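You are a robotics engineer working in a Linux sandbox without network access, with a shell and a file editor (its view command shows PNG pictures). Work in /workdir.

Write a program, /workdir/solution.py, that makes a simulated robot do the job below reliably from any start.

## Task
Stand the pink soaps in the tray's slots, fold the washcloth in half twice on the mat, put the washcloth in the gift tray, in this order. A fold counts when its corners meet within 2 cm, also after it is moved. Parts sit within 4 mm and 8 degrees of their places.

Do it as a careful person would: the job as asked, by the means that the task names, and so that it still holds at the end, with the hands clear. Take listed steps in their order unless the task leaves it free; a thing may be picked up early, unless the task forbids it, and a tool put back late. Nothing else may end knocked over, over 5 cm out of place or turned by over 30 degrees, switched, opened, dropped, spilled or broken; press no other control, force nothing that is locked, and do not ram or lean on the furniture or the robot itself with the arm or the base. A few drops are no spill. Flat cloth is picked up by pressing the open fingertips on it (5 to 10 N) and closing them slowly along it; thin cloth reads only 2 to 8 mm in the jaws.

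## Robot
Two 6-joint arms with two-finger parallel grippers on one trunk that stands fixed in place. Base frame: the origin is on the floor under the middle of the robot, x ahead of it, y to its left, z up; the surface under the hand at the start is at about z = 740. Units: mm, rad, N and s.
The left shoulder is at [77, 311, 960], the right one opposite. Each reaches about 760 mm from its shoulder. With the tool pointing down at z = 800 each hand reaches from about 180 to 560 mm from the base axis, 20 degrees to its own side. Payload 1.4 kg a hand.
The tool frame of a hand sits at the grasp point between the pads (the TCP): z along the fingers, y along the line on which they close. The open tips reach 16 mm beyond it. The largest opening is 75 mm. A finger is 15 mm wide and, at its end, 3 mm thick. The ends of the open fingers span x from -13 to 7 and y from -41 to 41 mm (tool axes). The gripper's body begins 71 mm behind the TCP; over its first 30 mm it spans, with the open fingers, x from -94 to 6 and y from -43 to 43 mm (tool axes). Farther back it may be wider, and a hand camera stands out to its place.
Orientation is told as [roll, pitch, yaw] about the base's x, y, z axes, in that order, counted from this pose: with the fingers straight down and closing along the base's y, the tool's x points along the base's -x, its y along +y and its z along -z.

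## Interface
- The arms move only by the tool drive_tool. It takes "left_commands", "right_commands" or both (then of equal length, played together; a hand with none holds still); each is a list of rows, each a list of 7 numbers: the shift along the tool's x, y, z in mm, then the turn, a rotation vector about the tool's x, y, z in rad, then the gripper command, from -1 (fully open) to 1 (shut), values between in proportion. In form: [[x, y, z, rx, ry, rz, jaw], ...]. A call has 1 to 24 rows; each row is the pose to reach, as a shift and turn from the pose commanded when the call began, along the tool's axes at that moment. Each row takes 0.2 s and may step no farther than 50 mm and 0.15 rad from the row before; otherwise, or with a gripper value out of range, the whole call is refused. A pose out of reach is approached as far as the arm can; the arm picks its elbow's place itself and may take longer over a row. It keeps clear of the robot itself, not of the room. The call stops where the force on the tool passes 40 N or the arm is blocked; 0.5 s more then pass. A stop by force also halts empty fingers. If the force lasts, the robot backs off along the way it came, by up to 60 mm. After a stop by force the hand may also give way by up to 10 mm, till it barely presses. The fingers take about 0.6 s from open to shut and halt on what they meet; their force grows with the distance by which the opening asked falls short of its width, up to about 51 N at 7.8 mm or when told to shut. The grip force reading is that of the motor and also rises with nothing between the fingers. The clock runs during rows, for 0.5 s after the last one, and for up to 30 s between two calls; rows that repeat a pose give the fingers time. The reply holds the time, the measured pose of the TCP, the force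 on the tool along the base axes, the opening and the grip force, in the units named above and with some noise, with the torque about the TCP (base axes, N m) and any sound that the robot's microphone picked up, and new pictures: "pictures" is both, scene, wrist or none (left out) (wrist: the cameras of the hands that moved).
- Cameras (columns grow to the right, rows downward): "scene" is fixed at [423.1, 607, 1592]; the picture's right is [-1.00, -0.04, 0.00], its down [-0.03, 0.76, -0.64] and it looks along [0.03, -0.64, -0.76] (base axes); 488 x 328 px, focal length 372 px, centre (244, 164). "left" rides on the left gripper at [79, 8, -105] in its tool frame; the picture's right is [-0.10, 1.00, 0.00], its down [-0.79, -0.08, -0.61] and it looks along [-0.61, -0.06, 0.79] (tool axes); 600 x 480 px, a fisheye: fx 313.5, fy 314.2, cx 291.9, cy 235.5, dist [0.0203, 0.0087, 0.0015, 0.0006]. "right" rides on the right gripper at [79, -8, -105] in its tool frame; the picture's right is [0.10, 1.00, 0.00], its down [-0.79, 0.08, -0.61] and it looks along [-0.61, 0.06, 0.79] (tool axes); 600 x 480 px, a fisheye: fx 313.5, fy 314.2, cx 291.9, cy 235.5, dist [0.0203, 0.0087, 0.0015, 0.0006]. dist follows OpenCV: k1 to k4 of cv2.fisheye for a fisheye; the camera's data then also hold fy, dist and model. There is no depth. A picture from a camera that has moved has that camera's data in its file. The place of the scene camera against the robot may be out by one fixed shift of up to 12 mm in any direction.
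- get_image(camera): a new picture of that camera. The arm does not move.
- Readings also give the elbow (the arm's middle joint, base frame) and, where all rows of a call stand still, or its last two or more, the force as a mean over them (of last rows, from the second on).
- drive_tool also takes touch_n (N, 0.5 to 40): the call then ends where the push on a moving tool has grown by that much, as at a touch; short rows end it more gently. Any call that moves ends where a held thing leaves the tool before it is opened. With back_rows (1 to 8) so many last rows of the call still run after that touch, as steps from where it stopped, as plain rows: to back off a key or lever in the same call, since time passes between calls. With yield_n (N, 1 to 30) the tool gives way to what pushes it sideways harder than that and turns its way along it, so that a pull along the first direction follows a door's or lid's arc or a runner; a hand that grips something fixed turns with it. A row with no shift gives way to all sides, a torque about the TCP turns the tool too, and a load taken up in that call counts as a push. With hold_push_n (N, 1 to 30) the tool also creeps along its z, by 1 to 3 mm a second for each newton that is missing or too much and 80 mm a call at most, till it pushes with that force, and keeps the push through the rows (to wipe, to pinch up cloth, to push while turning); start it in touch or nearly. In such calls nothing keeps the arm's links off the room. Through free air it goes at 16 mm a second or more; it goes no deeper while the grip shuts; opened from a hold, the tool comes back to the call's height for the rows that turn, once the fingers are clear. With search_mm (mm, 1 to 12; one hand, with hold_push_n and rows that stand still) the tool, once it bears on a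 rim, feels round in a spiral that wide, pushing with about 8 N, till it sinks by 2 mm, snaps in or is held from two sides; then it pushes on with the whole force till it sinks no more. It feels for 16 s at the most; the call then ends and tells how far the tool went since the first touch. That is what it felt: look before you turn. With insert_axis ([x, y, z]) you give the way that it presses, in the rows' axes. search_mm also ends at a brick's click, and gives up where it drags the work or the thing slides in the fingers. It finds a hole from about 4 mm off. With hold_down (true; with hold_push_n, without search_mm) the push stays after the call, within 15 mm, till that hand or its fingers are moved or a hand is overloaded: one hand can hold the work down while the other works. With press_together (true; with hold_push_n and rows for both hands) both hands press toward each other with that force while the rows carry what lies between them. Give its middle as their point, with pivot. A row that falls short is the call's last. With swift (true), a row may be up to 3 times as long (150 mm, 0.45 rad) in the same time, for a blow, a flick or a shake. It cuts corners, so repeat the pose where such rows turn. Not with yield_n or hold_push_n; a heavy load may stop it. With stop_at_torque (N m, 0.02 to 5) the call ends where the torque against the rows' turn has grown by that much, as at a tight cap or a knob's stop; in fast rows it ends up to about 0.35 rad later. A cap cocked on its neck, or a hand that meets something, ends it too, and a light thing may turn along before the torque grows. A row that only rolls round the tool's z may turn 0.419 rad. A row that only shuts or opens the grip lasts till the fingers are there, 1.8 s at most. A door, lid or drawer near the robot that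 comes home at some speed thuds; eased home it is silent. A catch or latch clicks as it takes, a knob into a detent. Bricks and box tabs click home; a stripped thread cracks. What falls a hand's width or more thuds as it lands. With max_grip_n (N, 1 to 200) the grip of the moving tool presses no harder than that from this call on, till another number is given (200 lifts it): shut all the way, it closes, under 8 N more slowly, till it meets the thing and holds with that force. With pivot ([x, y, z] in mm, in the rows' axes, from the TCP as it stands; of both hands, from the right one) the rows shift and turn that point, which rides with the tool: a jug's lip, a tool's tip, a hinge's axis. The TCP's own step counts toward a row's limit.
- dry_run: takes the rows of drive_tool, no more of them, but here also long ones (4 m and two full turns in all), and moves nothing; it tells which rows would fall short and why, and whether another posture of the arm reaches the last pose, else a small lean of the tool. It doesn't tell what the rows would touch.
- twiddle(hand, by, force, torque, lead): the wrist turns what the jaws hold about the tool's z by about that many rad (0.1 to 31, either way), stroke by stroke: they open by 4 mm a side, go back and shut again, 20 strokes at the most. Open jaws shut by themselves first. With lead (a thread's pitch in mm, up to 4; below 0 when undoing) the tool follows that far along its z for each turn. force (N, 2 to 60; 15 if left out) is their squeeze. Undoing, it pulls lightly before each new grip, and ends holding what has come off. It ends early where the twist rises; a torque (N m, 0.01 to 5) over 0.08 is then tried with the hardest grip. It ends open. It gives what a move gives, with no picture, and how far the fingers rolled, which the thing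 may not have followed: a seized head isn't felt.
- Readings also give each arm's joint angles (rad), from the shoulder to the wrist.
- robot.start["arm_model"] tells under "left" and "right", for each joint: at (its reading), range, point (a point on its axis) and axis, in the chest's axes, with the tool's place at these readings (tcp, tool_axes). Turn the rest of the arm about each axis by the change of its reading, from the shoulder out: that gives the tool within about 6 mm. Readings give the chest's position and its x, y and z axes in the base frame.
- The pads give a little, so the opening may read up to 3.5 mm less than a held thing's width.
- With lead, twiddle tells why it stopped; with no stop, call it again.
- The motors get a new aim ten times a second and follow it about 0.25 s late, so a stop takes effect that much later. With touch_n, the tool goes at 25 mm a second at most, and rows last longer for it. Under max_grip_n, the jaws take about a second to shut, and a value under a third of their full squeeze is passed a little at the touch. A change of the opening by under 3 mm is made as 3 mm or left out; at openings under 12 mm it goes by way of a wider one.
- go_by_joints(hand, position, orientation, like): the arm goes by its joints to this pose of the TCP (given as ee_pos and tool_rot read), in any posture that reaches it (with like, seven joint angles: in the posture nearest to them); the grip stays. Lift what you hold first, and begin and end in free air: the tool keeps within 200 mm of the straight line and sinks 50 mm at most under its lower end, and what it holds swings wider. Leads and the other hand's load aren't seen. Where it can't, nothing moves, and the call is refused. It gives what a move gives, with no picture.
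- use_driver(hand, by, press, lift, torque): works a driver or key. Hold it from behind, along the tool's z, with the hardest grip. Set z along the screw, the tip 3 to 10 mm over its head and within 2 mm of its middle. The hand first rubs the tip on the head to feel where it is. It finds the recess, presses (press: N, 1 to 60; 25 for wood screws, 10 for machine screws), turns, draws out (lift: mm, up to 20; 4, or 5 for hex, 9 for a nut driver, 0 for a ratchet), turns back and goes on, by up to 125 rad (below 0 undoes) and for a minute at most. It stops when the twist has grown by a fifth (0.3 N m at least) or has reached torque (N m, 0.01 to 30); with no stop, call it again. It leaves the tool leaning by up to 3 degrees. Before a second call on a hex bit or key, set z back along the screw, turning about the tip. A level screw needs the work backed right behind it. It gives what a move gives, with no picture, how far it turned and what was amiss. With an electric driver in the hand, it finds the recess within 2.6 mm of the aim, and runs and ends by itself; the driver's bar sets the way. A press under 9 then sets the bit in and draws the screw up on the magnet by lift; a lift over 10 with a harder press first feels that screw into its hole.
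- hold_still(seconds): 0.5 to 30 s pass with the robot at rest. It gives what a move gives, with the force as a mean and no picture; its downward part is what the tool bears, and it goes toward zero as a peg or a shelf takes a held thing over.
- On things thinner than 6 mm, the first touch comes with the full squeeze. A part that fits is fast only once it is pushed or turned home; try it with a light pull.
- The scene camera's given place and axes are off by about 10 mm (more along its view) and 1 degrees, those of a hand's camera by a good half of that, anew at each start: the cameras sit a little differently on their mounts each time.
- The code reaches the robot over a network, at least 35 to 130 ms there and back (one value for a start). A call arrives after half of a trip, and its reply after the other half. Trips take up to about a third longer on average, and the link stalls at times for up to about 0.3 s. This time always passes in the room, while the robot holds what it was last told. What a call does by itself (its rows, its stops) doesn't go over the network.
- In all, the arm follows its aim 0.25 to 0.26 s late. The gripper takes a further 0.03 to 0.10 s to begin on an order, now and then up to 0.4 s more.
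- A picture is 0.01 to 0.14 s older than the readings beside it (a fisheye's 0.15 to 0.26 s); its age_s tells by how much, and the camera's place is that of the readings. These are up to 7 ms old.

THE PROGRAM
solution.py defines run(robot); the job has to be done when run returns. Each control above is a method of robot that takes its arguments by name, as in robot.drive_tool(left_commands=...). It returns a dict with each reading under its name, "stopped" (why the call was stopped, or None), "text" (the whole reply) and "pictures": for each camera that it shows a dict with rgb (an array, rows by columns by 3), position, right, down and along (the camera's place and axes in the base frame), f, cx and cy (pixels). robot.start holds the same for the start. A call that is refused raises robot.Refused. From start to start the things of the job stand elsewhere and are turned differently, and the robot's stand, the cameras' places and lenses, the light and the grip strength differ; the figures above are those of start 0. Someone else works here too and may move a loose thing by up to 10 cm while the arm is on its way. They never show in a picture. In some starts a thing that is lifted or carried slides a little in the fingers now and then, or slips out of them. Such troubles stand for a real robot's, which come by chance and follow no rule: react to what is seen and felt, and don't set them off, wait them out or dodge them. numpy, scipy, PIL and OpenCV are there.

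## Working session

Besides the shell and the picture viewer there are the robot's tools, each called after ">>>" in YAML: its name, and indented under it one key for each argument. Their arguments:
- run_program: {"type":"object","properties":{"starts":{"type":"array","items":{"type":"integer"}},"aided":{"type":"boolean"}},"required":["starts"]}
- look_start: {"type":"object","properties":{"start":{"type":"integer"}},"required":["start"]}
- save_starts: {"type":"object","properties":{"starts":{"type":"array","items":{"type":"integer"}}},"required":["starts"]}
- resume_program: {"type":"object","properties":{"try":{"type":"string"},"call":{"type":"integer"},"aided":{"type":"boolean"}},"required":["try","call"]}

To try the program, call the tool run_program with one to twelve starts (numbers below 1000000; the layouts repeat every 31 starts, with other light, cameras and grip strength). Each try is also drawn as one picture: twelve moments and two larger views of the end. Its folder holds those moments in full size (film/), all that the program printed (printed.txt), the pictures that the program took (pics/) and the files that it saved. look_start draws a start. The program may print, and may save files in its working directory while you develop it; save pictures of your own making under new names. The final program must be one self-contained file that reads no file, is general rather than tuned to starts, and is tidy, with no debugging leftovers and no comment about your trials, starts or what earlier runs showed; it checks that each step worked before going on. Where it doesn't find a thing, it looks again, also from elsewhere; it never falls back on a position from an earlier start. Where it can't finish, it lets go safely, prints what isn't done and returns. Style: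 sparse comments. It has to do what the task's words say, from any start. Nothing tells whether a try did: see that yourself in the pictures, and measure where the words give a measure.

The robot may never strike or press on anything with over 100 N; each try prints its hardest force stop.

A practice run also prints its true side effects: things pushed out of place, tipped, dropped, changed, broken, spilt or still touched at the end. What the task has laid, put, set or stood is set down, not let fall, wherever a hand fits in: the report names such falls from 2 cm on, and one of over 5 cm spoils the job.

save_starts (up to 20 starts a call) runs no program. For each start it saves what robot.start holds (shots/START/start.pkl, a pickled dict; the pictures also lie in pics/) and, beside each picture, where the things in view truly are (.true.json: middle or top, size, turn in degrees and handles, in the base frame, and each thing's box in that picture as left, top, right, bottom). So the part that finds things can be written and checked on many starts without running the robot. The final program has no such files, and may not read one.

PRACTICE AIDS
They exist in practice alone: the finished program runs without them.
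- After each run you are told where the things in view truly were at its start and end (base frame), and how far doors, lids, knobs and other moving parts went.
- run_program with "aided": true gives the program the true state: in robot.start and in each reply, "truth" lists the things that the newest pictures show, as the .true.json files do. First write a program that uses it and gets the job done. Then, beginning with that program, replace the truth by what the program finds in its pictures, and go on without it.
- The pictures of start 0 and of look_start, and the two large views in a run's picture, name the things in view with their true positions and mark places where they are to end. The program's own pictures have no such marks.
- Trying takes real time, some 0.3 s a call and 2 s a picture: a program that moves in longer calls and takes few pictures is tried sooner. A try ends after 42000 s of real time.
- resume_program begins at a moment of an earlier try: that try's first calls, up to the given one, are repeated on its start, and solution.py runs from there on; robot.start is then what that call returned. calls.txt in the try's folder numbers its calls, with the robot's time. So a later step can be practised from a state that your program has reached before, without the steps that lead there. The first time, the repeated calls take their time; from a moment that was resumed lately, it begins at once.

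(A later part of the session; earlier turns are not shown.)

```bash
cd /workdir; cat src/c_robot.py
```

```text
# ---------------------------------------------------------------- the arms

JOINT_LAG = np.array([3.7, 12.0, 5.5, 4.0, 4.5, 5.5]) * 1e-3
JOINT_STIFFNESS = np.array([80, 80, 80, 15, 10, 10]) * 1e3
OPEN_TIPS = np.array([[5.7, -39.0, 13.5], [5.7, 39.0, 13.5]])
FINGERTIP = np.array([0.0, 0.0, FINGER_REACH])
# An arm's errors: shift and turn of its base, joint offsets, shift and turn of its camera, play of its first joint.
ERROR_SIGMAS = np.r_[12, 6, 4, [0.012] * 3, 0.01, 0.02, 0.02, 0.05, 0.015, 0.04, [6] * 3, [0.009] * 3, 0.003]
# A finger's section at its tip and at its root: z, its ends in x, its thickness.
FINGER_SECTIONS = np.array([[FINGER_REACH, -8, 7, 3], [-68, -70, 7, 16]])
HAND_BALLS = np.array([[x, y, -82, 16] for x in (-82, -44, -6) for y in (-38, 0, 38)]
                      + [[-44, 0, -118, 36], [-44, 0, -160, 36]]
                      + [[x, 0, -122, 10] for x in (15, 35, 55)] + [[88, 0, -118, 22]], float)
MOUNTING_PLATE = Box((np.array([45.0, 0.0, 860.0]), np.eye(3)), [136, 400, 40])
LINE_OF_SIGHT = unit([-0.33, 0.0, 0.94])
NO_LOAD = np.zeros((0, 3))


def pose_of(vector):
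    return vector[:3], rot(vector[3:6])


def finger_points(opening, bulk=1.0):
    """Points along the edges of the two fingers."""
    z, back, front, thick = np.linspace(*FINGER_SECTIONS, 8).T * [[1], [1], [1], [bulk]]
    return np.array([np.c_[np.concatenate([back, front] * 2), sign * (opening / 2 + np.r_[0 * z, 0 * z, thick, thick]), np.tile(z, 4)]
                     for sign in (-1, 1)])


class Arm:
    """One arm. Joint angles are as the motors read them, poses are where the hand truly is.

    The joints are soft, so the command (aim) leads the wanted angles (goal) by what friction holds
    back (way), by a learnt correction (trim) and by what it takes to press on something (push).
    """

    def __init__(self, name, start):
        self.name, self.side = name, SIDE[name]
        self.errors = np.zeros(len(ERROR_SIGMAS))
        self.way = np.zeros(6)
        self.white = self.hidden = self.tips = None
        self.load = NO_LOAD
        self.mounts = []
        self.read(start)
        self.restart()
        self.jaw = self.width

    def read(self, reply):
        q = np.delete(reply[self.name + "_joint angles"], 2)
        roll, pitch, yaw = reply[self.name + "_tool_rot"]
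        (p, R), points, axes = chain(self.side, q)
        miss = np.r_[reply[self.name + "_ee_pos"] - p, rotvec(rot_z(yaw) @ rot_y(pitch) @ rot_x(roll) @ TOOL_DOWN @ R.T)]
        weight = np.repeat([1 / 0.1, 1 / 0.0015], 3)
        J = np.vstack([np.cross(axes, p - points).T, axes.T]) * weight[:, None]
        self.q = q + np.linalg.solve(J.T @ J + np.eye(6) / 0.0008 ** 2, J.T @ (miss * weight))
        self.width = reply[self.name + "_width"]
        self.force = np.array(reply.get(self.name + "_mean force", reply[self.name + "_force"]), float)

    def restart(self):
        """After a stop the robot's command is where the hand has got to."""
        self.goal, self.aim = self.q, chain(self.side, self.q)[0]
        self.trim, self.push, self.checks = np.zeros(6), np.zeros(3), 0

    def check_aim(self):
        """In free air the readings tell where the command must be."""
        told = chain(self.side, self.q + JOINT_LAG * self.way)[0]
        self.checks = self.checks + 1 if norm(told[0] - self.aim[0]) < 20 else 0
        self.aim = blend(self.aim, told, max(1 / (self.checks + 1), 0.15))

    def base_error(self):
        shift, turn = pose_of(self.errors)
        return arm_base(self.side) + shift - turn @ arm_base(self.side), turn

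    def offsets(self, way):
        return self.errors[6:12] + np.r_[self.errors[18] * way, np.zeros(5)]

    def pose_at(self, q, way=0.0):
        return compose(self.base_error(), chain(self.side, q + self.offsets(way))[0])

    @property
    def pose(self):
        return self.pose_at(self.q, self.way[0])

    @property
    def target(self):
        return self.pose_at(self.goal, self.way[0])

    @property
    def tip(self):
        return to_world(self.pose, FINGERTIP)

    def joints(self, pose, way=0.0):
        return solve_joints(self.side, compose(inverse(self.base_error()), pose)) - self.offsets(way)

    def margin(self, pose):
        """How far the joints are from their ends; nothing where the hand would come near its own shoulder."""
        gaps = norm(carried(pose, HAND_BALLS[:, :3]) - arm_base(self.side) - 20 * UP) - HAND_BALLS[:, 3]
        return np.where(gaps.min(-1) > 65, joint_margin(self.joints(pose)), 0)

    def body(self, q, opening=None, load=None):
        """Balls that cover the arm, the hand, its camera and its load: centres and radii."""
        tool, joints, axes = chain(self.side, q + self.offsets(0))
        ends = np.moveaxis(joints, -2, 0)
        links = [a + t * (b - a) for a, b, n in zip(ends[1:], ends[2:], (3, 6, 2)) for t in np.linspace(0, 1, n + 1)[1:]]
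        links.append(ends[4] + 52 * self.side * axes[..., 4, :])
        fingers = finger_points(self.width if opening is None else opening).reshape(-1, 3)
        hand = np.vstack([HAND_BALLS[:, :3], fingers, self.load if load is None else load])
        centres = np.concatenate([np.stack(links, -2), carried(tool, hand)], -2)
        radii = np.r_[[45] * 3, [38] * 9, HAND_BALLS[:, 3], np.zeros(len(hand) - len(HAND_BALLS))]
        return to_world(self.base_error(), centres), radii

    def empty_opening(self):
        return {} if len(self.load) else {self: FULL_OPENING}

    def mount(self):
        shifts, turns = zip(*self.mounts)
        return np.mean(shifts, axis=0), rot(np.mean([rotvec(R @ turns[0].T) for R in turns], axis=0)) @ turns[0]

    def eye(self):
        """The camera's pose in the tool's frame."""
        return compose(self.mount(), pose_of(self.errors[12:18]))

    def camera_pose(self, given, q, way):
        on_tool = compose(inverse(chain(self.side, q)[0]), given)
        return compose(self.pose_at(q, way), compose(on_tool, pose_of(self.errors[12:18])))

    def error_twists(self, camera, q, way, about):
        """How a point that rides with the camera moves with each of the arm's errors."""
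        _, points, axes = chain(self.side, q + self.offsets(way))
        joints = [twist(a, p, about) for a, p in zip(axes, points)]
        base = frame_twists((arm_base(self.side), np.eye(3)), about)
        return np.array(base + joints + frame_twists(camera, about) + [way * joints[0]]).T

    def lead_to(self, q, jaw, push):
        """The command that leads on to these joint angles: a pose and an opening."""
        self.way = np.clip(self.way + (q - self.goal) / 0.0015, -1, 1)
        self.goal, self.jaw, self.push = q, jaw, push
        tool, points, axes = chain(self.side, q)
        torque = np.cross(axes, to_world(tool, FINGERTIP) - points) @ push
        self.aim = chain(self.side, q + JOINT_LAG * self.way + self.trim + torque / JOINT_STIFFNESS)[0]
        return self.aim, jaw


def in_sight(rays, R):
    """Whether the camera of a hand that is turned by R shows what lies along these rays, past the open fingers."""
    across, aside, _ = np.moveaxis(unit(rays) @ R, -1, 0)
    return (across < 0.03) & (np.abs(aside) < 0.62) & (across > np.where(np.abs(aside) > 0.42, -0.6, -0.47))


def drive_row(origin, pose, opening):
    p, R = compose(inverse(origin), pose)
    return [*p, *rotvec(R), float(np.clip(1 - 2 * opening / FULL_OPENING, -1, 1))]


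def rows_needed(a, b):
    return int(max(norm(b[0] - a[0]) / 48, norm(rotvec(b[1] @ a[1].T)) / 0.125)) + 1


def pace(paths, step):
    """Resample joint paths of equal length into rows of at most step mm that ease in and out."""
    effort = 1e-6
    for arm, path in paths.items():
        p, R = chain(arm.side, path)[0]
        turn = np.maximum(np.linalg.norm(np.diff(R, axis=0), axis=(1, 2)) / np.sqrt(2), np.abs(np.diff(path, axis=0)).max(1))
        effort = np.maximum(effort, np.maximum(norm(np.diff(p, axis=0)) / step, turn / min(0.11, 0.006 * step)))
    done = np.r_[0, np.cumsum(effort)]
    speeds = np.ones(int(np.ceil(done[-1] + (1.0 if done[-1] > 0.5 else 0))))
    speeds[[0, -1]] = 0.5
    marks = np.cumsum(speeds) / speeds.sum() * done[-1]
    return {arm: np.array([np.interp(marks, done, joint) for joint in path.T]).T for arm, path in paths.items()}


class Rig:
    """The robot's two arms and three cameras, and what they have to keep clear of."""

    def __init__(self, robot):
        self.robot = robot
        self.left, self.right = self.arms = [Arm(name, robot.start) for name in SIDE]
        self.mat, self.looks = None, 0
        self.scene_pose = given_pose(self.picture("scene"))
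        self.scene_white = None
        self.rests = {self.left: self.rest_joints(self.left, (0.45, 1.35)), self.right: self.rest_joints(self.right, (-0.1,))}
        for arm in self.arms:
            arm.mounts.append(compose(inverse(chain(arm.side, arm.q)[0]), given_pose(self.picture(arm.name))))

    def other(self, arm):
        return self.left if arm is self.right else self.right

    def room(self, body, things=(), floor=MAT_Z):
        """How far a body keeps from the walls, the robot's plate, a level floor and some things."""
        centres, radii = body
        gaps = [centres[..., 2] - floor] + [thing.gap(centres) for thing in (MOUNTING_PLATE, *things)]
        if self.mat is not None:
            local = to_local(self.mat, centres)
            gaps += [local[..., 1] - BENCH_RIGHT, BENCH_BACK - local[..., 0]]
        return (np.min(gaps, axis=0) - radii).min(-1)

    def gap(self, joints):
        """The room between the two arms at these joint angles; an arm that isn't named stays where it is."""
        (a, first), (b, second) = (arm.body(joints.get(arm, arm.q)) for arm in self.arms)
        some = (first > 0) | (np.arange(len(first)) % 8 == 3), (second > 0) | (np.arange(len(second)) % 8 == 3)
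        apart = norm(a[..., some[0], None, :] - b[..., None, some[1], :])
        return (apart - np.maximum(first[some[0], None], 8) - np.maximum(second[some[1]], 8)).min((-1, -2))

    def call(self, control, **arguments):
        reply = getattr(self.robot, control)(**arguments)
        _T['n'] += 1; _T['t'] = reply.get('time_s', _T['t']); _T['truth'] = reply.get('truth') or _T.get('truth')  #dev
        if reply['stopped'] or 'reach' in reply['text'] or 'sound' in reply['text'] or 'heard' in reply['text']: note('  !', [l for l in reply['text'].split('\n') if not l.startswith(('left_', 'right_', 'chest', 'time', 'left joints', 'right joints'))])  #dev
        if "left_ee_pos" in reply:
            for arm in self.arms:
                arm.read(reply)
        return reply

    def play(self, paths, jaws=None, pushes=None, **options):
        """Play rows of joint angles. Openings and pushes are given for each row, or reached evenly. False if cut short."""
        count = len(next(iter(paths.values())))
        stops = {}
        for arm, path in paths.items():
            jaw, push = (jaws or {}).get(arm, arm.jaw), np.asarray((pushes or {}).get(arm, arm.push), float)
            stops[arm] = [(arm.aim, arm.jaw), *map(arm.lead_to, path, jaw if np.ndim(jaw) else np.linspace(arm.jaw, jaw, count + 1)[1:],
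                                                   push if push.ndim > 1 else np.linspace(arm.push, push, count + 1)[1:])]
        splits = np.max([[rows_needed(a[0], b[0]) for a, b in zip(own, own[1:])] for own in stops.values()], axis=0)
        stops = {arm: own[:1] + [(blend(a[0], b[0], (k + 1) / n), b[1]) for a, b, n in zip(own, own[1:], splits) for k in range(n)]
                 for arm, own in stops.items()}
        for part in np.array_split(np.arange(splits.sum()), np.ceil(splits.sum() / 24)):
            commands = {arm.name + "_commands": [drive_row(own[part[0]][0], *own[i + 1]) for i in part] for arm, own in stops.items()}
            reply = self.call("drive_tool", **commands, **options)
            if reply["stopped"] or "out of reach" in reply["text"]:
                for arm in paths:
                    arm.restart()
                return False
        return True

    def stay(self, arms, rows, jaws=None, pushes=None, **options):
        return self.play({arm: [arm.goal] * rows for arm in arms}, jaws, pushes, **options)

    def path_through(self, arm, poses):
        """Joint angles along straight lines from the hand's target through some poses."""
        stops = [arm.target] + list(poses)
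        dense = [blend(a, b, t) for a, b in zip(stops, stops[1:]) for t in np.linspace(0, 1, 9)[1:]]
        path, way = [arm.goal], arm.way[0]
        for pose in dense:
            way = np.clip(way + (arm.joints(pose, way)[0] - path[-1][0]) / 0.006, -1, 1)
            path.append(arm.joints(pose, way))
        if joint_margin(np.array(path)).min() < -0.12 or norm(arm.pose_at(path[-1])[0] - stops[-1][0]) > 20:
            raise Surprise("a place is out of the %s arm's reach" % arm.name)

    def follow(self, routes, step=25.0, jaws=None, pushes=None, **options):
        """Move the hands in straight lines through lists of poses of equal length."""
        return self.play(pace({arm: self.path_through(arm, poses) for arm, poses in routes.items()}, step), jaws, pushes, **options)

    def settle(self, goals, tolerance=1.5, tries=3):
        """Come down onto poses, again and again from the same side, till the readings agree with them sideways."""
        for attempt in range(tries):
            paths = {}
            for arm, pose in goals.items():
                if attempt == 0 or self.miss(arm, pose) > tolerance:
                    q = arm.joints(pose, 1.0)
                    lift = arm.joints(shifted(pose, 14 * UP), 1.0) - q
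                    back = np.where(lift > 0, 1, -1) * np.maximum(np.abs(lift), 0.014) * [0, 1, 1, 1, 1, 1] - [0.008, 0, 0, 0, 0, 0]
                    if attempt:
                        arm.trim = np.clip(arm.trim + (q - arm.q) * (1.0 if attempt == 1 else 0.6), -0.04, 0.04)
                    start = pace({arm: np.array([arm.goal, q + back])}, 25.0)[arm]
                    paths[arm] = list(start) + [q + back * t for t in (1.0, 0.6, 0.25, 0.0)]
            if not paths:
                break
            count = max(map(len, paths.values()))
            self.play({arm: path[:1] * (count - len(path)) + path for arm, path in paths.items()})
            note('   settle', *[(np.r_[arm.pose[0] - pose[0], np.degrees(rotvec(arm.pose[1] @ pose[1].T))]) for arm, pose in goals.items()])  #dev

    def miss(self, arm, pose):
        return max(norm((arm.pose[0] - pose[0])[:2]), 60 * norm(rotvec(arm.pose[1] @ pose[1].T)))

    def swing(self, goals, jaws=None, floor=800.0):
        """Travel by the joints, bending the way till it clears the walls, the other arm and all that is lower than floor."""
        t = np.linspace(0, 1, 25)[:, None]
        paths = {arm: arm.goal + t * (q - arm.goal) for arm, q in goals.items()}
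        bends = np.random.default_rng(0).normal(size=(400, 6)) * np.linspace(0, 0.55, 400)[:, None]
        for arm, straight in paths.items():
            best = -np.inf
            for bend in bends:
                path = straight + np.sin(np.pi * t) * bend
                if joint_margin(path).min() >= min(0.0, joint_margin(straight).min()):
                    rooms = np.array([self.room(arm.body(path), floor=floor), self.gap({**paths, arm: path})])
                    wanted = np.minimum(np.minimum(rooms[:, :1] + 120 * t.T, rooms[:, -1:] + 120 * (1 - t.T)), 35)
                    if (rooms - wanted).min() > best:
                        best, chosen = (rooms - wanted).min(), path
                    if best > -3:
                        break
            if best < -3: note('  swing shortfall', arm.name, best)  #dev
            if best < -25:
                raise Trouble("the %s arm has no free way" % arm.name)
            paths[arm] = chosen
            arm.trim = np.zeros(6)
        if not self.play(pace(paths, 36.0), jaws, {arm: np.zeros(3) for arm in goals}):
            return False
        for arm in goals:
            arm.check_aim()
        return True

    def rest_joints(self, arm, yaws):
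        """Joint angles for waiting at one of some bearings: the first at which the scene camera sees past the arm."""
        rests = [solve_joints(arm.side, (arm_base(arm.side) + rot_z(yaw) @ [215, 0, 50], hand_turn(yaw, 0.15))) for yaw in yaws]
        aside = [(norm(to_local(self.scene_pose, centres)[:, :2]) - radii).min() for centres, radii in map(arm.body, rests)]
        return rests[np.minimum(aside, 40).argmax()]

    def waiting(self, arm):
        """A box round an arm at its rest, with the room that the robot keeps between its arms."""
        centres, radii = arm.body(self.rests[arm], FULL_OPENING, NO_LOAD)
        axes = rot_z(-arm.side * self.rests[arm][0])
        low, high = (centres @ axes - radii[:, None]).min(0), (centres @ axes + radii[:, None]).max(0)
        return Box((axes @ (low + high) / 2, axes), (high - low) / 2 + 28)

    def park(self, *arms):
        goals = {arm: self.rests[arm] for arm in arms if np.abs(arm.q - self.rests[arm]).max() > 0.1}
        if goals:
            self.swing(goals)

    def nearer_arm(self, place):
        """The arm to look at a place with; the other one makes way."""
        arm = min(self.arms, key=lambda arm: norm(place[:2] - arm_base(arm.side)[:2]) - 60 * (arm is self.right))
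        self.park(self.other(arm))
        return arm

    def draw_back(self):
        """Open and lift the hands that are down on the bench."""
        for arm in self.arms:
            if arm.tip[2] < MAT_Z + 45:
                self.stay([arm], 3, {arm: max(arm.width, 30)}, {arm: np.zeros(3)})
                self.play(pace({arm: np.array([arm.q, arm.joints(shifted(arm.pose, 70 * UP))])}, 18))

    def picture(self, camera):
        return self.call("get_image", camera=camera)["pictures"][camera]

    def view(self, arm):
        picture = self.picture(arm.name)
        pose = arm.camera_pose(given_pose(picture), arm.q, arm.way[0])
        view = View(picture, pose, arm.white, self.hidden_by_fingers(arm, picture))
        view.source = (picture, pose, arm.white, self.hidden_by_fingers(arm, picture))  #dev
        return view

    def look(self, arm, target, distance, count, radius=0.0):
        """Views from above of all within a radius of a point, at about that distance and from places well apart."""
        random = np.random.default_rng(self.looks)
        self.looks += 1
        yaw, lean, roll, reach, x, y = random.uniform([-np.pi, -0.4, -0.4, 0.8, -0.6, -0.6], [np.pi, 1.2, 0.4, 1.25, 0.6, 0.6], (6000, 6)).T
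        R = hand_turn(yaw, lean) @ rot_x(roll)
        eye = target + radius * np.c_[x, y, 0 * x] - R @ LINE_OF_SIGHT * distance * reach[:, None]
        poses = eye - R @ arm.eye()[0], R
        q, fine = arm.joints(poses), arm.margin(poses) > 0.1
        fine[fine] = (self.room(arm.body(q[fine], FULL_OPENING), floor=800) > 30) & (self.gap({arm: q[fine]}) > 40)
        ring = np.arange(12) * np.pi / 6
        rays = target + radius * np.c_[np.cos(ring), np.sin(ring), 0 * ring] - eye[fine, None]
        shown = in_sight(rays, R[fine])
        worth = shown * -unit(rays)[..., 2] * np.minimum(distance / norm(rays), 1) ** 0.5
        q, eye, seen, views = q[fine], eye[fine], np.zeros(len(ring)), []
        for _ in range(count if fine.any() else 0):
            apart = np.min([norm(eye - view.pose[0]) / distance for view in views] + [np.full(len(q), 0.6)], axis=0)
            need = 0.35 ** seen
            best = np.argmax(3 * worth @ need / need.sum() + (1 if radius else 2) * apart - 0.12 * norm(q - arm.q))
            self.swing({arm: q[best]}, arm.empty_opening())
            seen += shown[best]
            views.append(self.view(arm))
        return views

    def look_from(self, arm, target, side, points, floor=785.0):
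        """A close view of a target and some points about it, as nearly from a given side as the arm allows."""
        random = np.random.default_rng(self.looks)
        self.looks += 1
        yaw, lean, roll, distance, x, y = random.uniform([-np.pi, -0.9, -0.7, 150, -0.16, -0.35], [np.pi, 1.2, 0.7, 280, 0.25, 0.35], (80000, 6)).T
        R = hand_turn(yaw, lean) @ rot_x(roll)
        back = -turned(R, unit(LINE_OF_SIGHT + np.c_[x, y, 0 * x]))
        eye = target + back * distance[:, None]
        costs = np.where(in_sight(points - eye[:, None], R).all(-1), norm(back - side) + distance / 700, np.inf)
        some = np.argsort(costs)[:4000]
        poses = eye[some] - R[some] @ arm.eye()[0], R[some]
        q, fine = arm.joints(poses), (arm.margin(poses) > 0.08) & np.isfinite(costs[some])
        fine[fine] = (self.room(arm.body(q[fine], FULL_OPENING), floor=floor) > 25) & (self.gap({arm: q[fine]}) > 40)
        if not fine.any():
            raise Surprise("the %s hand can't get a close view" % arm.name)
        self.swing({arm: q[fine][np.argmin(costs[some][fine] + 0.04 * norm(q[fine] - arm.q))]}, arm.empty_opening(), floor)
        return self.view(arm)

    def hidden_by_fingers(self, arm, picture):
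        if arm.hidden is None:
            return None
        hidden = arm.hidden.astype(np.uint8)
        lens = View(picture, arm.eye(), arm.white)
        if arm.width < FULL_OPENING - 3:
            hidden[:int(lens.project([0, 0, -68])[1]) - 25] = 0
            cv2.fillConvexPoly(hidden, cv2.convexHull(cv2.findNonZero(hidden)), 1)
        for points in filter(len, [*finger_points(max(arm.width, 0), 1.8), arm.load]):
            cv2.fillConvexPoly(hidden, cv2.convexHull(np.int32(lens.project(points))), 1)
        return cv2.dilate(hidden, disc(3)) > 0

    def scene_view(self):
        picture = self.picture("scene")
        view = View(picture, self.scene_pose, self.scene_white, self.hidden_by_arms(View(picture, self.scene_pose, 0)))
        view.source = (picture, self.scene_pose, self.scene_white, view.open < 0.5)  #dev
        return view

    def hidden_by_arms(self, view):
        hidden = np.zeros(view.grey.shape, np.uint8)
        for arm in self.arms:
            for centre, radius in zip(*arm.body(arm.q)):
                depth = to_local(view.pose, centre)[2]
                if depth > 100:
                    cv2.circle(hidden, tuple(map(int, view.project(centre))), int((radius + 14) * view.focal[0] / depth), 1, -1)
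        return hidden > 0


# ---------------------------------------------------------------- calibration

class Survey:
    """Finds the arms' and cameras' errors, and the mat, from how the mat looks at various poses of the hands."""

    def __init__(self, rig):
        self.rig = rig
        self.sights, self.misfits = [], []
        self.mat = self.first_mat = None

    def run(self):
        rig = self.rig
        rig.stay(rig.arms, 2, {arm: FULL_OPENING for arm in rig.arms})
        rig.park(*rig.arms)
        rig.mat = self.mat = self.first_mat = self.locate_mat()
        for arm in rig.arms:
            self.tour(arm)
            rig.park(arm)
        self.align_scene()
        rig.mat = self.mat

    def locate_mat(self):
        rig = self.rig
        fit = find_mat(rig.scene_view())
        for arm, yaw in itertools.product(rig.arms, (0.6, 0.0)):
            if fit is None:
                turn = -arm.side * yaw
                rig.swing({arm: solve_joints(arm.side, (arm_base(arm.side) + rot_z(turn) @ [300, 0, 70], hand_turn(turn, 0.15)))})
                fit = find_mat(rig.view(arm))
                rig.park(arm)
        if fit is None:
            raise Trouble("the mat was not found")
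        return at_height(fit.pose[0], MAT_Z), rot_z(heading(fit.pose[1][:, 0]))

    def outlooks(self, arm, count):
        """Joint angles, as unlike as possible, at which the camera has the mat in sight; in the order of a short tour."""
        random = np.random.default_rng(count)
        options = []
        for _ in range(2500):
            yaw, lean, roll, height = random.uniform([-2, -0.35, -0.45, 885], [2, 0.75, 0.45, 1010])
            R = hand_turn(yaw - 0.6 * arm.side, lean) @ rot_x(roll)
            aim = R @ LINE_OF_SIGHT
            eye = self.mat[0] + [*random.uniform(-50, 50, 2), 0] - aim * (height + (R @ arm.eye()[0])[2] - MAT_Z) / -aim[2]
            pose = eye - R @ arm.eye()[0], R
            q = arm.joints(pose)
            if joint_margin(q) > 0.12 and aim[2] < -0.6 and eye[2] > 900 and pose[0][0] > 240 and abs(q[5]) < 1.5 and q[0] > -0.3 and q[2] > 0.8:
                if self.rig.room(arm.body(q), floor=800) > 45 and self.rig.gap({arm: q}) > 50:
                    options.append(q)
        if len(options) < count:
            raise Trouble("the %s hand can't get a view of the mat" % arm.name)
        options = np.array(options)
        chosen = [options[norm(options - np.median(options, axis=0)).argmin()]]
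        while len(chosen) < count:
            chosen.append(options[norm((options[:, None] - chosen) * [1.5, 1, 1, 1, 1.5, 0.6]).min(1).argmax()])
        order, left = [chosen[0]], chosen[1:]
        while left:
            order.append(left.pop(int(np.argmin([np.abs(q - order[-1]).max() for q in left]))))
        return order

    def tour(self, arm):
        """Look at the mat from more and more places, till enough of the sights agree."""
        rig, shots = self.rig, []
        for count in (9, 6, 5):
            for q in self.outlooks(arm, count):
                rig.swing({arm: q}, floor=830)
                picture = rig.picture(arm.name)
                shots.append((picture, arm.q, arm.way[0]))
                arm.mounts.append(compose(inverse(chain(arm.side, arm.q)[0]), given_pose(picture)))
            keep('tour_' + arm.name, shots[-count:])  #dev
            self.digest(arm, shots)
            if sum(sight[0] is arm and misfit < 10 for sight, misfit in zip(self.sights, self.misfits)) >= 7:
                return
        raise Trouble("the %s hand's camera doesn't show the mat well enough" % arm.name)

    def digest(self, arm, shots):
        views = [View(picture, given_pose(picture)) for picture, _, _ in shots]
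        arm.white = np.median([view.white for view in views], axis=0)
        arm.tips, gripper = fingertips([view.grey / view.level for view in views])
        arm.hidden = cv2.dilate(gripper.astype(np.uint8), disc(2)) > 0
        arm.lens = views[0]
        for reaches in (None, (12, 8, 5, 3, 3)):
            self.sights = [sight for sight in self.sights if sight[0] is not arm]
            for picture, q, way in shots:
                view = View(picture, arm.camera_pose(given_pose(picture), q, way), arm.white, arm.hidden)
                fit = find_mat(view) if reaches is None else Fit([view], mat_model, self.mat, [8, 8, 8, 0.03, 0.03, 0.03], reaches)
                if fit is not None and fit.support >= 70 and norm(fit.pose[0] - self.mat[0]) < 90:
                    self.sights.append((arm, given_pose(picture), q, way, compose(inverse(view.pose), fit.pose), fit.information))
            self.solve()
        note(arm.name, 'errors', arm.errors[:3], np.degrees(arm.errors[3:12]), arm.errors[12:15], np.degrees(arm.errors[15:]), 'misfits', np.array(self.misfits), 'mat', self.mat[0], np.degrees(heading(self.mat[1][:, 0])))  #dev

    def solve(self):
        arms, size = self.rig.arms, len(ERROR_SIGMAS)
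        prior = np.r_[ERROR_SIGMAS, ERROR_SIGMAS, 30, 30, 0.05] ** -2
        for iteration in range(10):
            drift = np.r_[arms[0].errors, arms[1].errors, (self.mat[0] - self.first_mat[0])[:2], rotvec(self.mat[1] @ self.first_mat[1].T)[2]]
            H, b = np.diag(prior), prior * drift
            self.misfits = []
            for arm, given, q, way, relative, information in self.sights:
                camera = arm.camera_pose(given, q, way)
                centre, R = compose(camera, relative)
                miss = np.r_[centre - self.mat[0], rotvec(R @ self.mat[1].T)]
                miss[5] = wrap(miss[5], np.pi / 2)
                shake = np.array(frame_twists(camera, centre)).T * np.repeat([0.35, 0.0008], 3)
                W = np.linalg.inv(shake @ shake.T + 0.4 ** 2 * np.linalg.inv(information + np.diag(np.repeat([1e-4, 1.0], 3))))
                self.misfits.append(np.sqrt(miss @ W @ miss))
                W = W / (1 + miss @ W @ miss / (16 + 1e4 * 0.2 ** iteration))
                J = np.zeros((6, len(prior)))
                J[:, arms.index(arm) * size + np.arange(size)] = arm.error_twists(camera, q, way, centre)
                J[[0, 1, 5], [-3, -2, -1]] = -1
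                H, b = H + J.T @ W @ J, b + J.T @ W @ miss
            for index, arm in enumerate(arms):
                if arm.tips is not None:
                    miss = self.tip_miss(arm, np.zeros(6))
                    J = np.zeros((4, len(prior)))
                    J[:, index * size + np.arange(12, 18)] = np.array([self.tip_miss(arm, 1e-4 * e) - miss for e in np.eye(6)]).T / 1e-4
                    weight = 0.3 / (1 + miss @ miss / (25 + 1e4 * 0.2 ** iteration))
                    H, b = H + weight * J.T @ J, b + weight * J.T @ miss
            step = -np.linalg.solve(H, b)
            for index, arm in enumerate(arms):
                arm.errors = arm.errors + step[index * size:(index + 1) * size]
            self.mat = self.mat[0] + [*step[-3:-1], 0], rot_z(step[-1]) @ self.mat[1]

    def tip_miss(self, arm, change):
        arm.lens.pose = compose(arm.mount(), pose_of(arm.errors[12:18] + change))
        return (arm.lens.project(OPEN_TIPS) - arm.tips).ravel()

    def align_scene(self):
        view = self.rig.scene_view()
        fit = find_mat(view)
        self.rig.scene_white = view.white
        if fit is not None and norm(fit.pose[0] - self.mat[0]) < 90:
            self.rig.scene_pose = compose(self.mat, compose(inverse(fit.pose), view.pose))
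```

```bash
cd /workdir; ls runs/086_start152 | head; ls runs/086_start152/pics | sed -n 1,400p | tr '\n' ' ' | cut -c1-3500; echo; sed -n 295,335p runs/086_start152/calls.txt | cut -c1-220
```

```text
calls.txt
film
film.png
pics
printed.txt
solution.py
000_left.json 000_left.png 000_right.json 000_right.png 000_scene.json 000_scene.png 001_scene.json 001_scene.png 002_left.json 002_left.png 003_right.json 003_right.png 006_scene.json 006_scene.png 009_left.json 009_left.png 011_left.json 011_left.png 014_left.json 014_left.png 016_left.json 016_left.png 019_left.json 019_left.png 021_left.json 021_left.png 024_left.json 024_left.png 026_left.json 026_left.png 029_left.json 029_left.png 033_right.json 033_right.png 036_right.json 036_right.png 038_right.json 038_right.png 041_right.json 041_right.png 043_right.json 043_right.png 046_right.json 046_right.png 048_right.json 048_right.png 051_right.json 051_right.png 053_right.json 053_right.png 056_scene.json 056_scene.png 057_scene.json 057_scene.png 059_right.json 059_right.png 062_right.json 062_right.png 064_right.json 064_right.png 068_left.json 068_left.png 071_left.json 071_left.png 073_left.json 073_left.png 076_left.json 076_left.png 079_left.json 079_left.png 085_left.json 085_left.png 088_left.json 088_left.png 098_left.json 098_left.png 1001_right.json 1001_right.png 1010_scene.json 1010_scene.png 1012_right.json 1012_right.png 1015_right.json 1015_right.png 1017_right.json 1017_right.png 1019_right.json 1019_right.png 1021_right.json 1021_right.png 1023_right.json 1023_right.png 1026_right.json 1026_right.png 105_left.json 105_left.png 115_left.json 115_left.png 125_left.json 125_left.png 128_left.json 128_left.png 134_left.json 134_left.png 139_scene.json 139_scene.png 141_right.json 141_right.png 143_right.json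 143_right.png 147_right.json 147_right.png 150_left.json 150_left.png 153_left.json 153_left.png 155_left.json 155_left.png 157_left.json 157_left.png 160_left.json 160_left.png 165_left.json 165_left.png 169_left.json 169_left.png 177_left.json 177_left.png 185_left.json 185_left.png 192_left.json 192_left.png 200_left.json 200_left.png 203_left.json 203_left.png 208_left.json 208_left.png 213_left.json 213_left.png 222_right.json 222_right.png 226_right.json 226_right.png 229_right.json 229_right.png 238_right.json 238_right.png 241_left.json 241_left.png 247_left.json 247_left.png 251_left.json 251_left.png 260_right.json 260_right.png 264_right.json 264_right.png 270_scene.json 270_scene.png 272_right.json 272_right.png 275_right.json 275_right.png 277_right.json 277_right.png 280_left.json 280_left.png 283_left.json 283_left.png 285_left.json 285_left.png 287_left.json 287_left.png 290_right.json 290_right.png 296_right.json 296_right.png 299_right.json 299_right.png 305_right.json 305_right.png 310_right.json 310_right.png 313_right.json 313_right.png 320_right.json 320_right.png 322_scene.json 322_scene.png 324_right.json 324_right.png 326_right.json 326_right.png 328_right.json 328_right.png 330_scene.json 330_scene.png 331_scene.json 331_scene.png 333_right.json 333_right.png 336_right.json 336_right.png 338_right.json 338_right.png 340_left.json 340_left.png 341_right.json 341_right.png 352_scene.json 352_scene.png 355_left.json 355_left.png 358_left.json 358_left.png 360_left.json 360_left.png 368_scene.json 368_scene.png 370_left.json 370_left.png 372_left.json 372_left.png 374_left.json 374_left.png 376_left.json 376_left.png 377_right.json 377_right.png 388_scene.json 388_scene.png 391_left.json 391_left.png 394_left.json 394_left.png 396_left.json 396_left.png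 398_left.json 398_left.png 399_right.json 399_right.png 410_scene.json 410_scene.png 413_left.json 413_left.png 416_left.json 416_left.png 418_

295 564.0 s get_image
296 567.0 s drive_tool
297 567.1 s get_image
298 574.4 s drive_tool
299 574.5 s get_image
300 574.7 s get_image
301 576.8 s drive_tool
302 578.0 s drive_tool
303 579.1 s drive_tool
304 586.3 s drive_tool
305 587.2 s drive_tool
306 591.8 s drive_tool
307 596.4 s drive_tool
308 598.3 s drive_tool
309 599.7 s drive_tool
310 599.8 s get_image
311 603.2 s drive_tool
312 606.5 s drive_tool
313 606.6 s get_image
314 610.2 s drive_tool
315 613.8 s drive_tool
316 613.9 s get_image
317 616.8 s drive_tool
318 616.8 s get_image
319 619.4 s drive_tool
320 621.5 s drive_tool
321 622.6 s drive_tool
322 623.8 s drive_tool
323 627.6 s drive_tool
324 629.0 s drive_tool
325 630.8 s drive_tool
326 630.9 s get_image
327 633.2 s drive_tool
328 633.2 s get_image
329 638.7 s drive_tool
330 638.8 s get_image
331 641.6 s drive_tool
332 641.7 s get_image
333 651.4 s drive_tool
334 651.5 s get_image
335 651.7 s get_image
```

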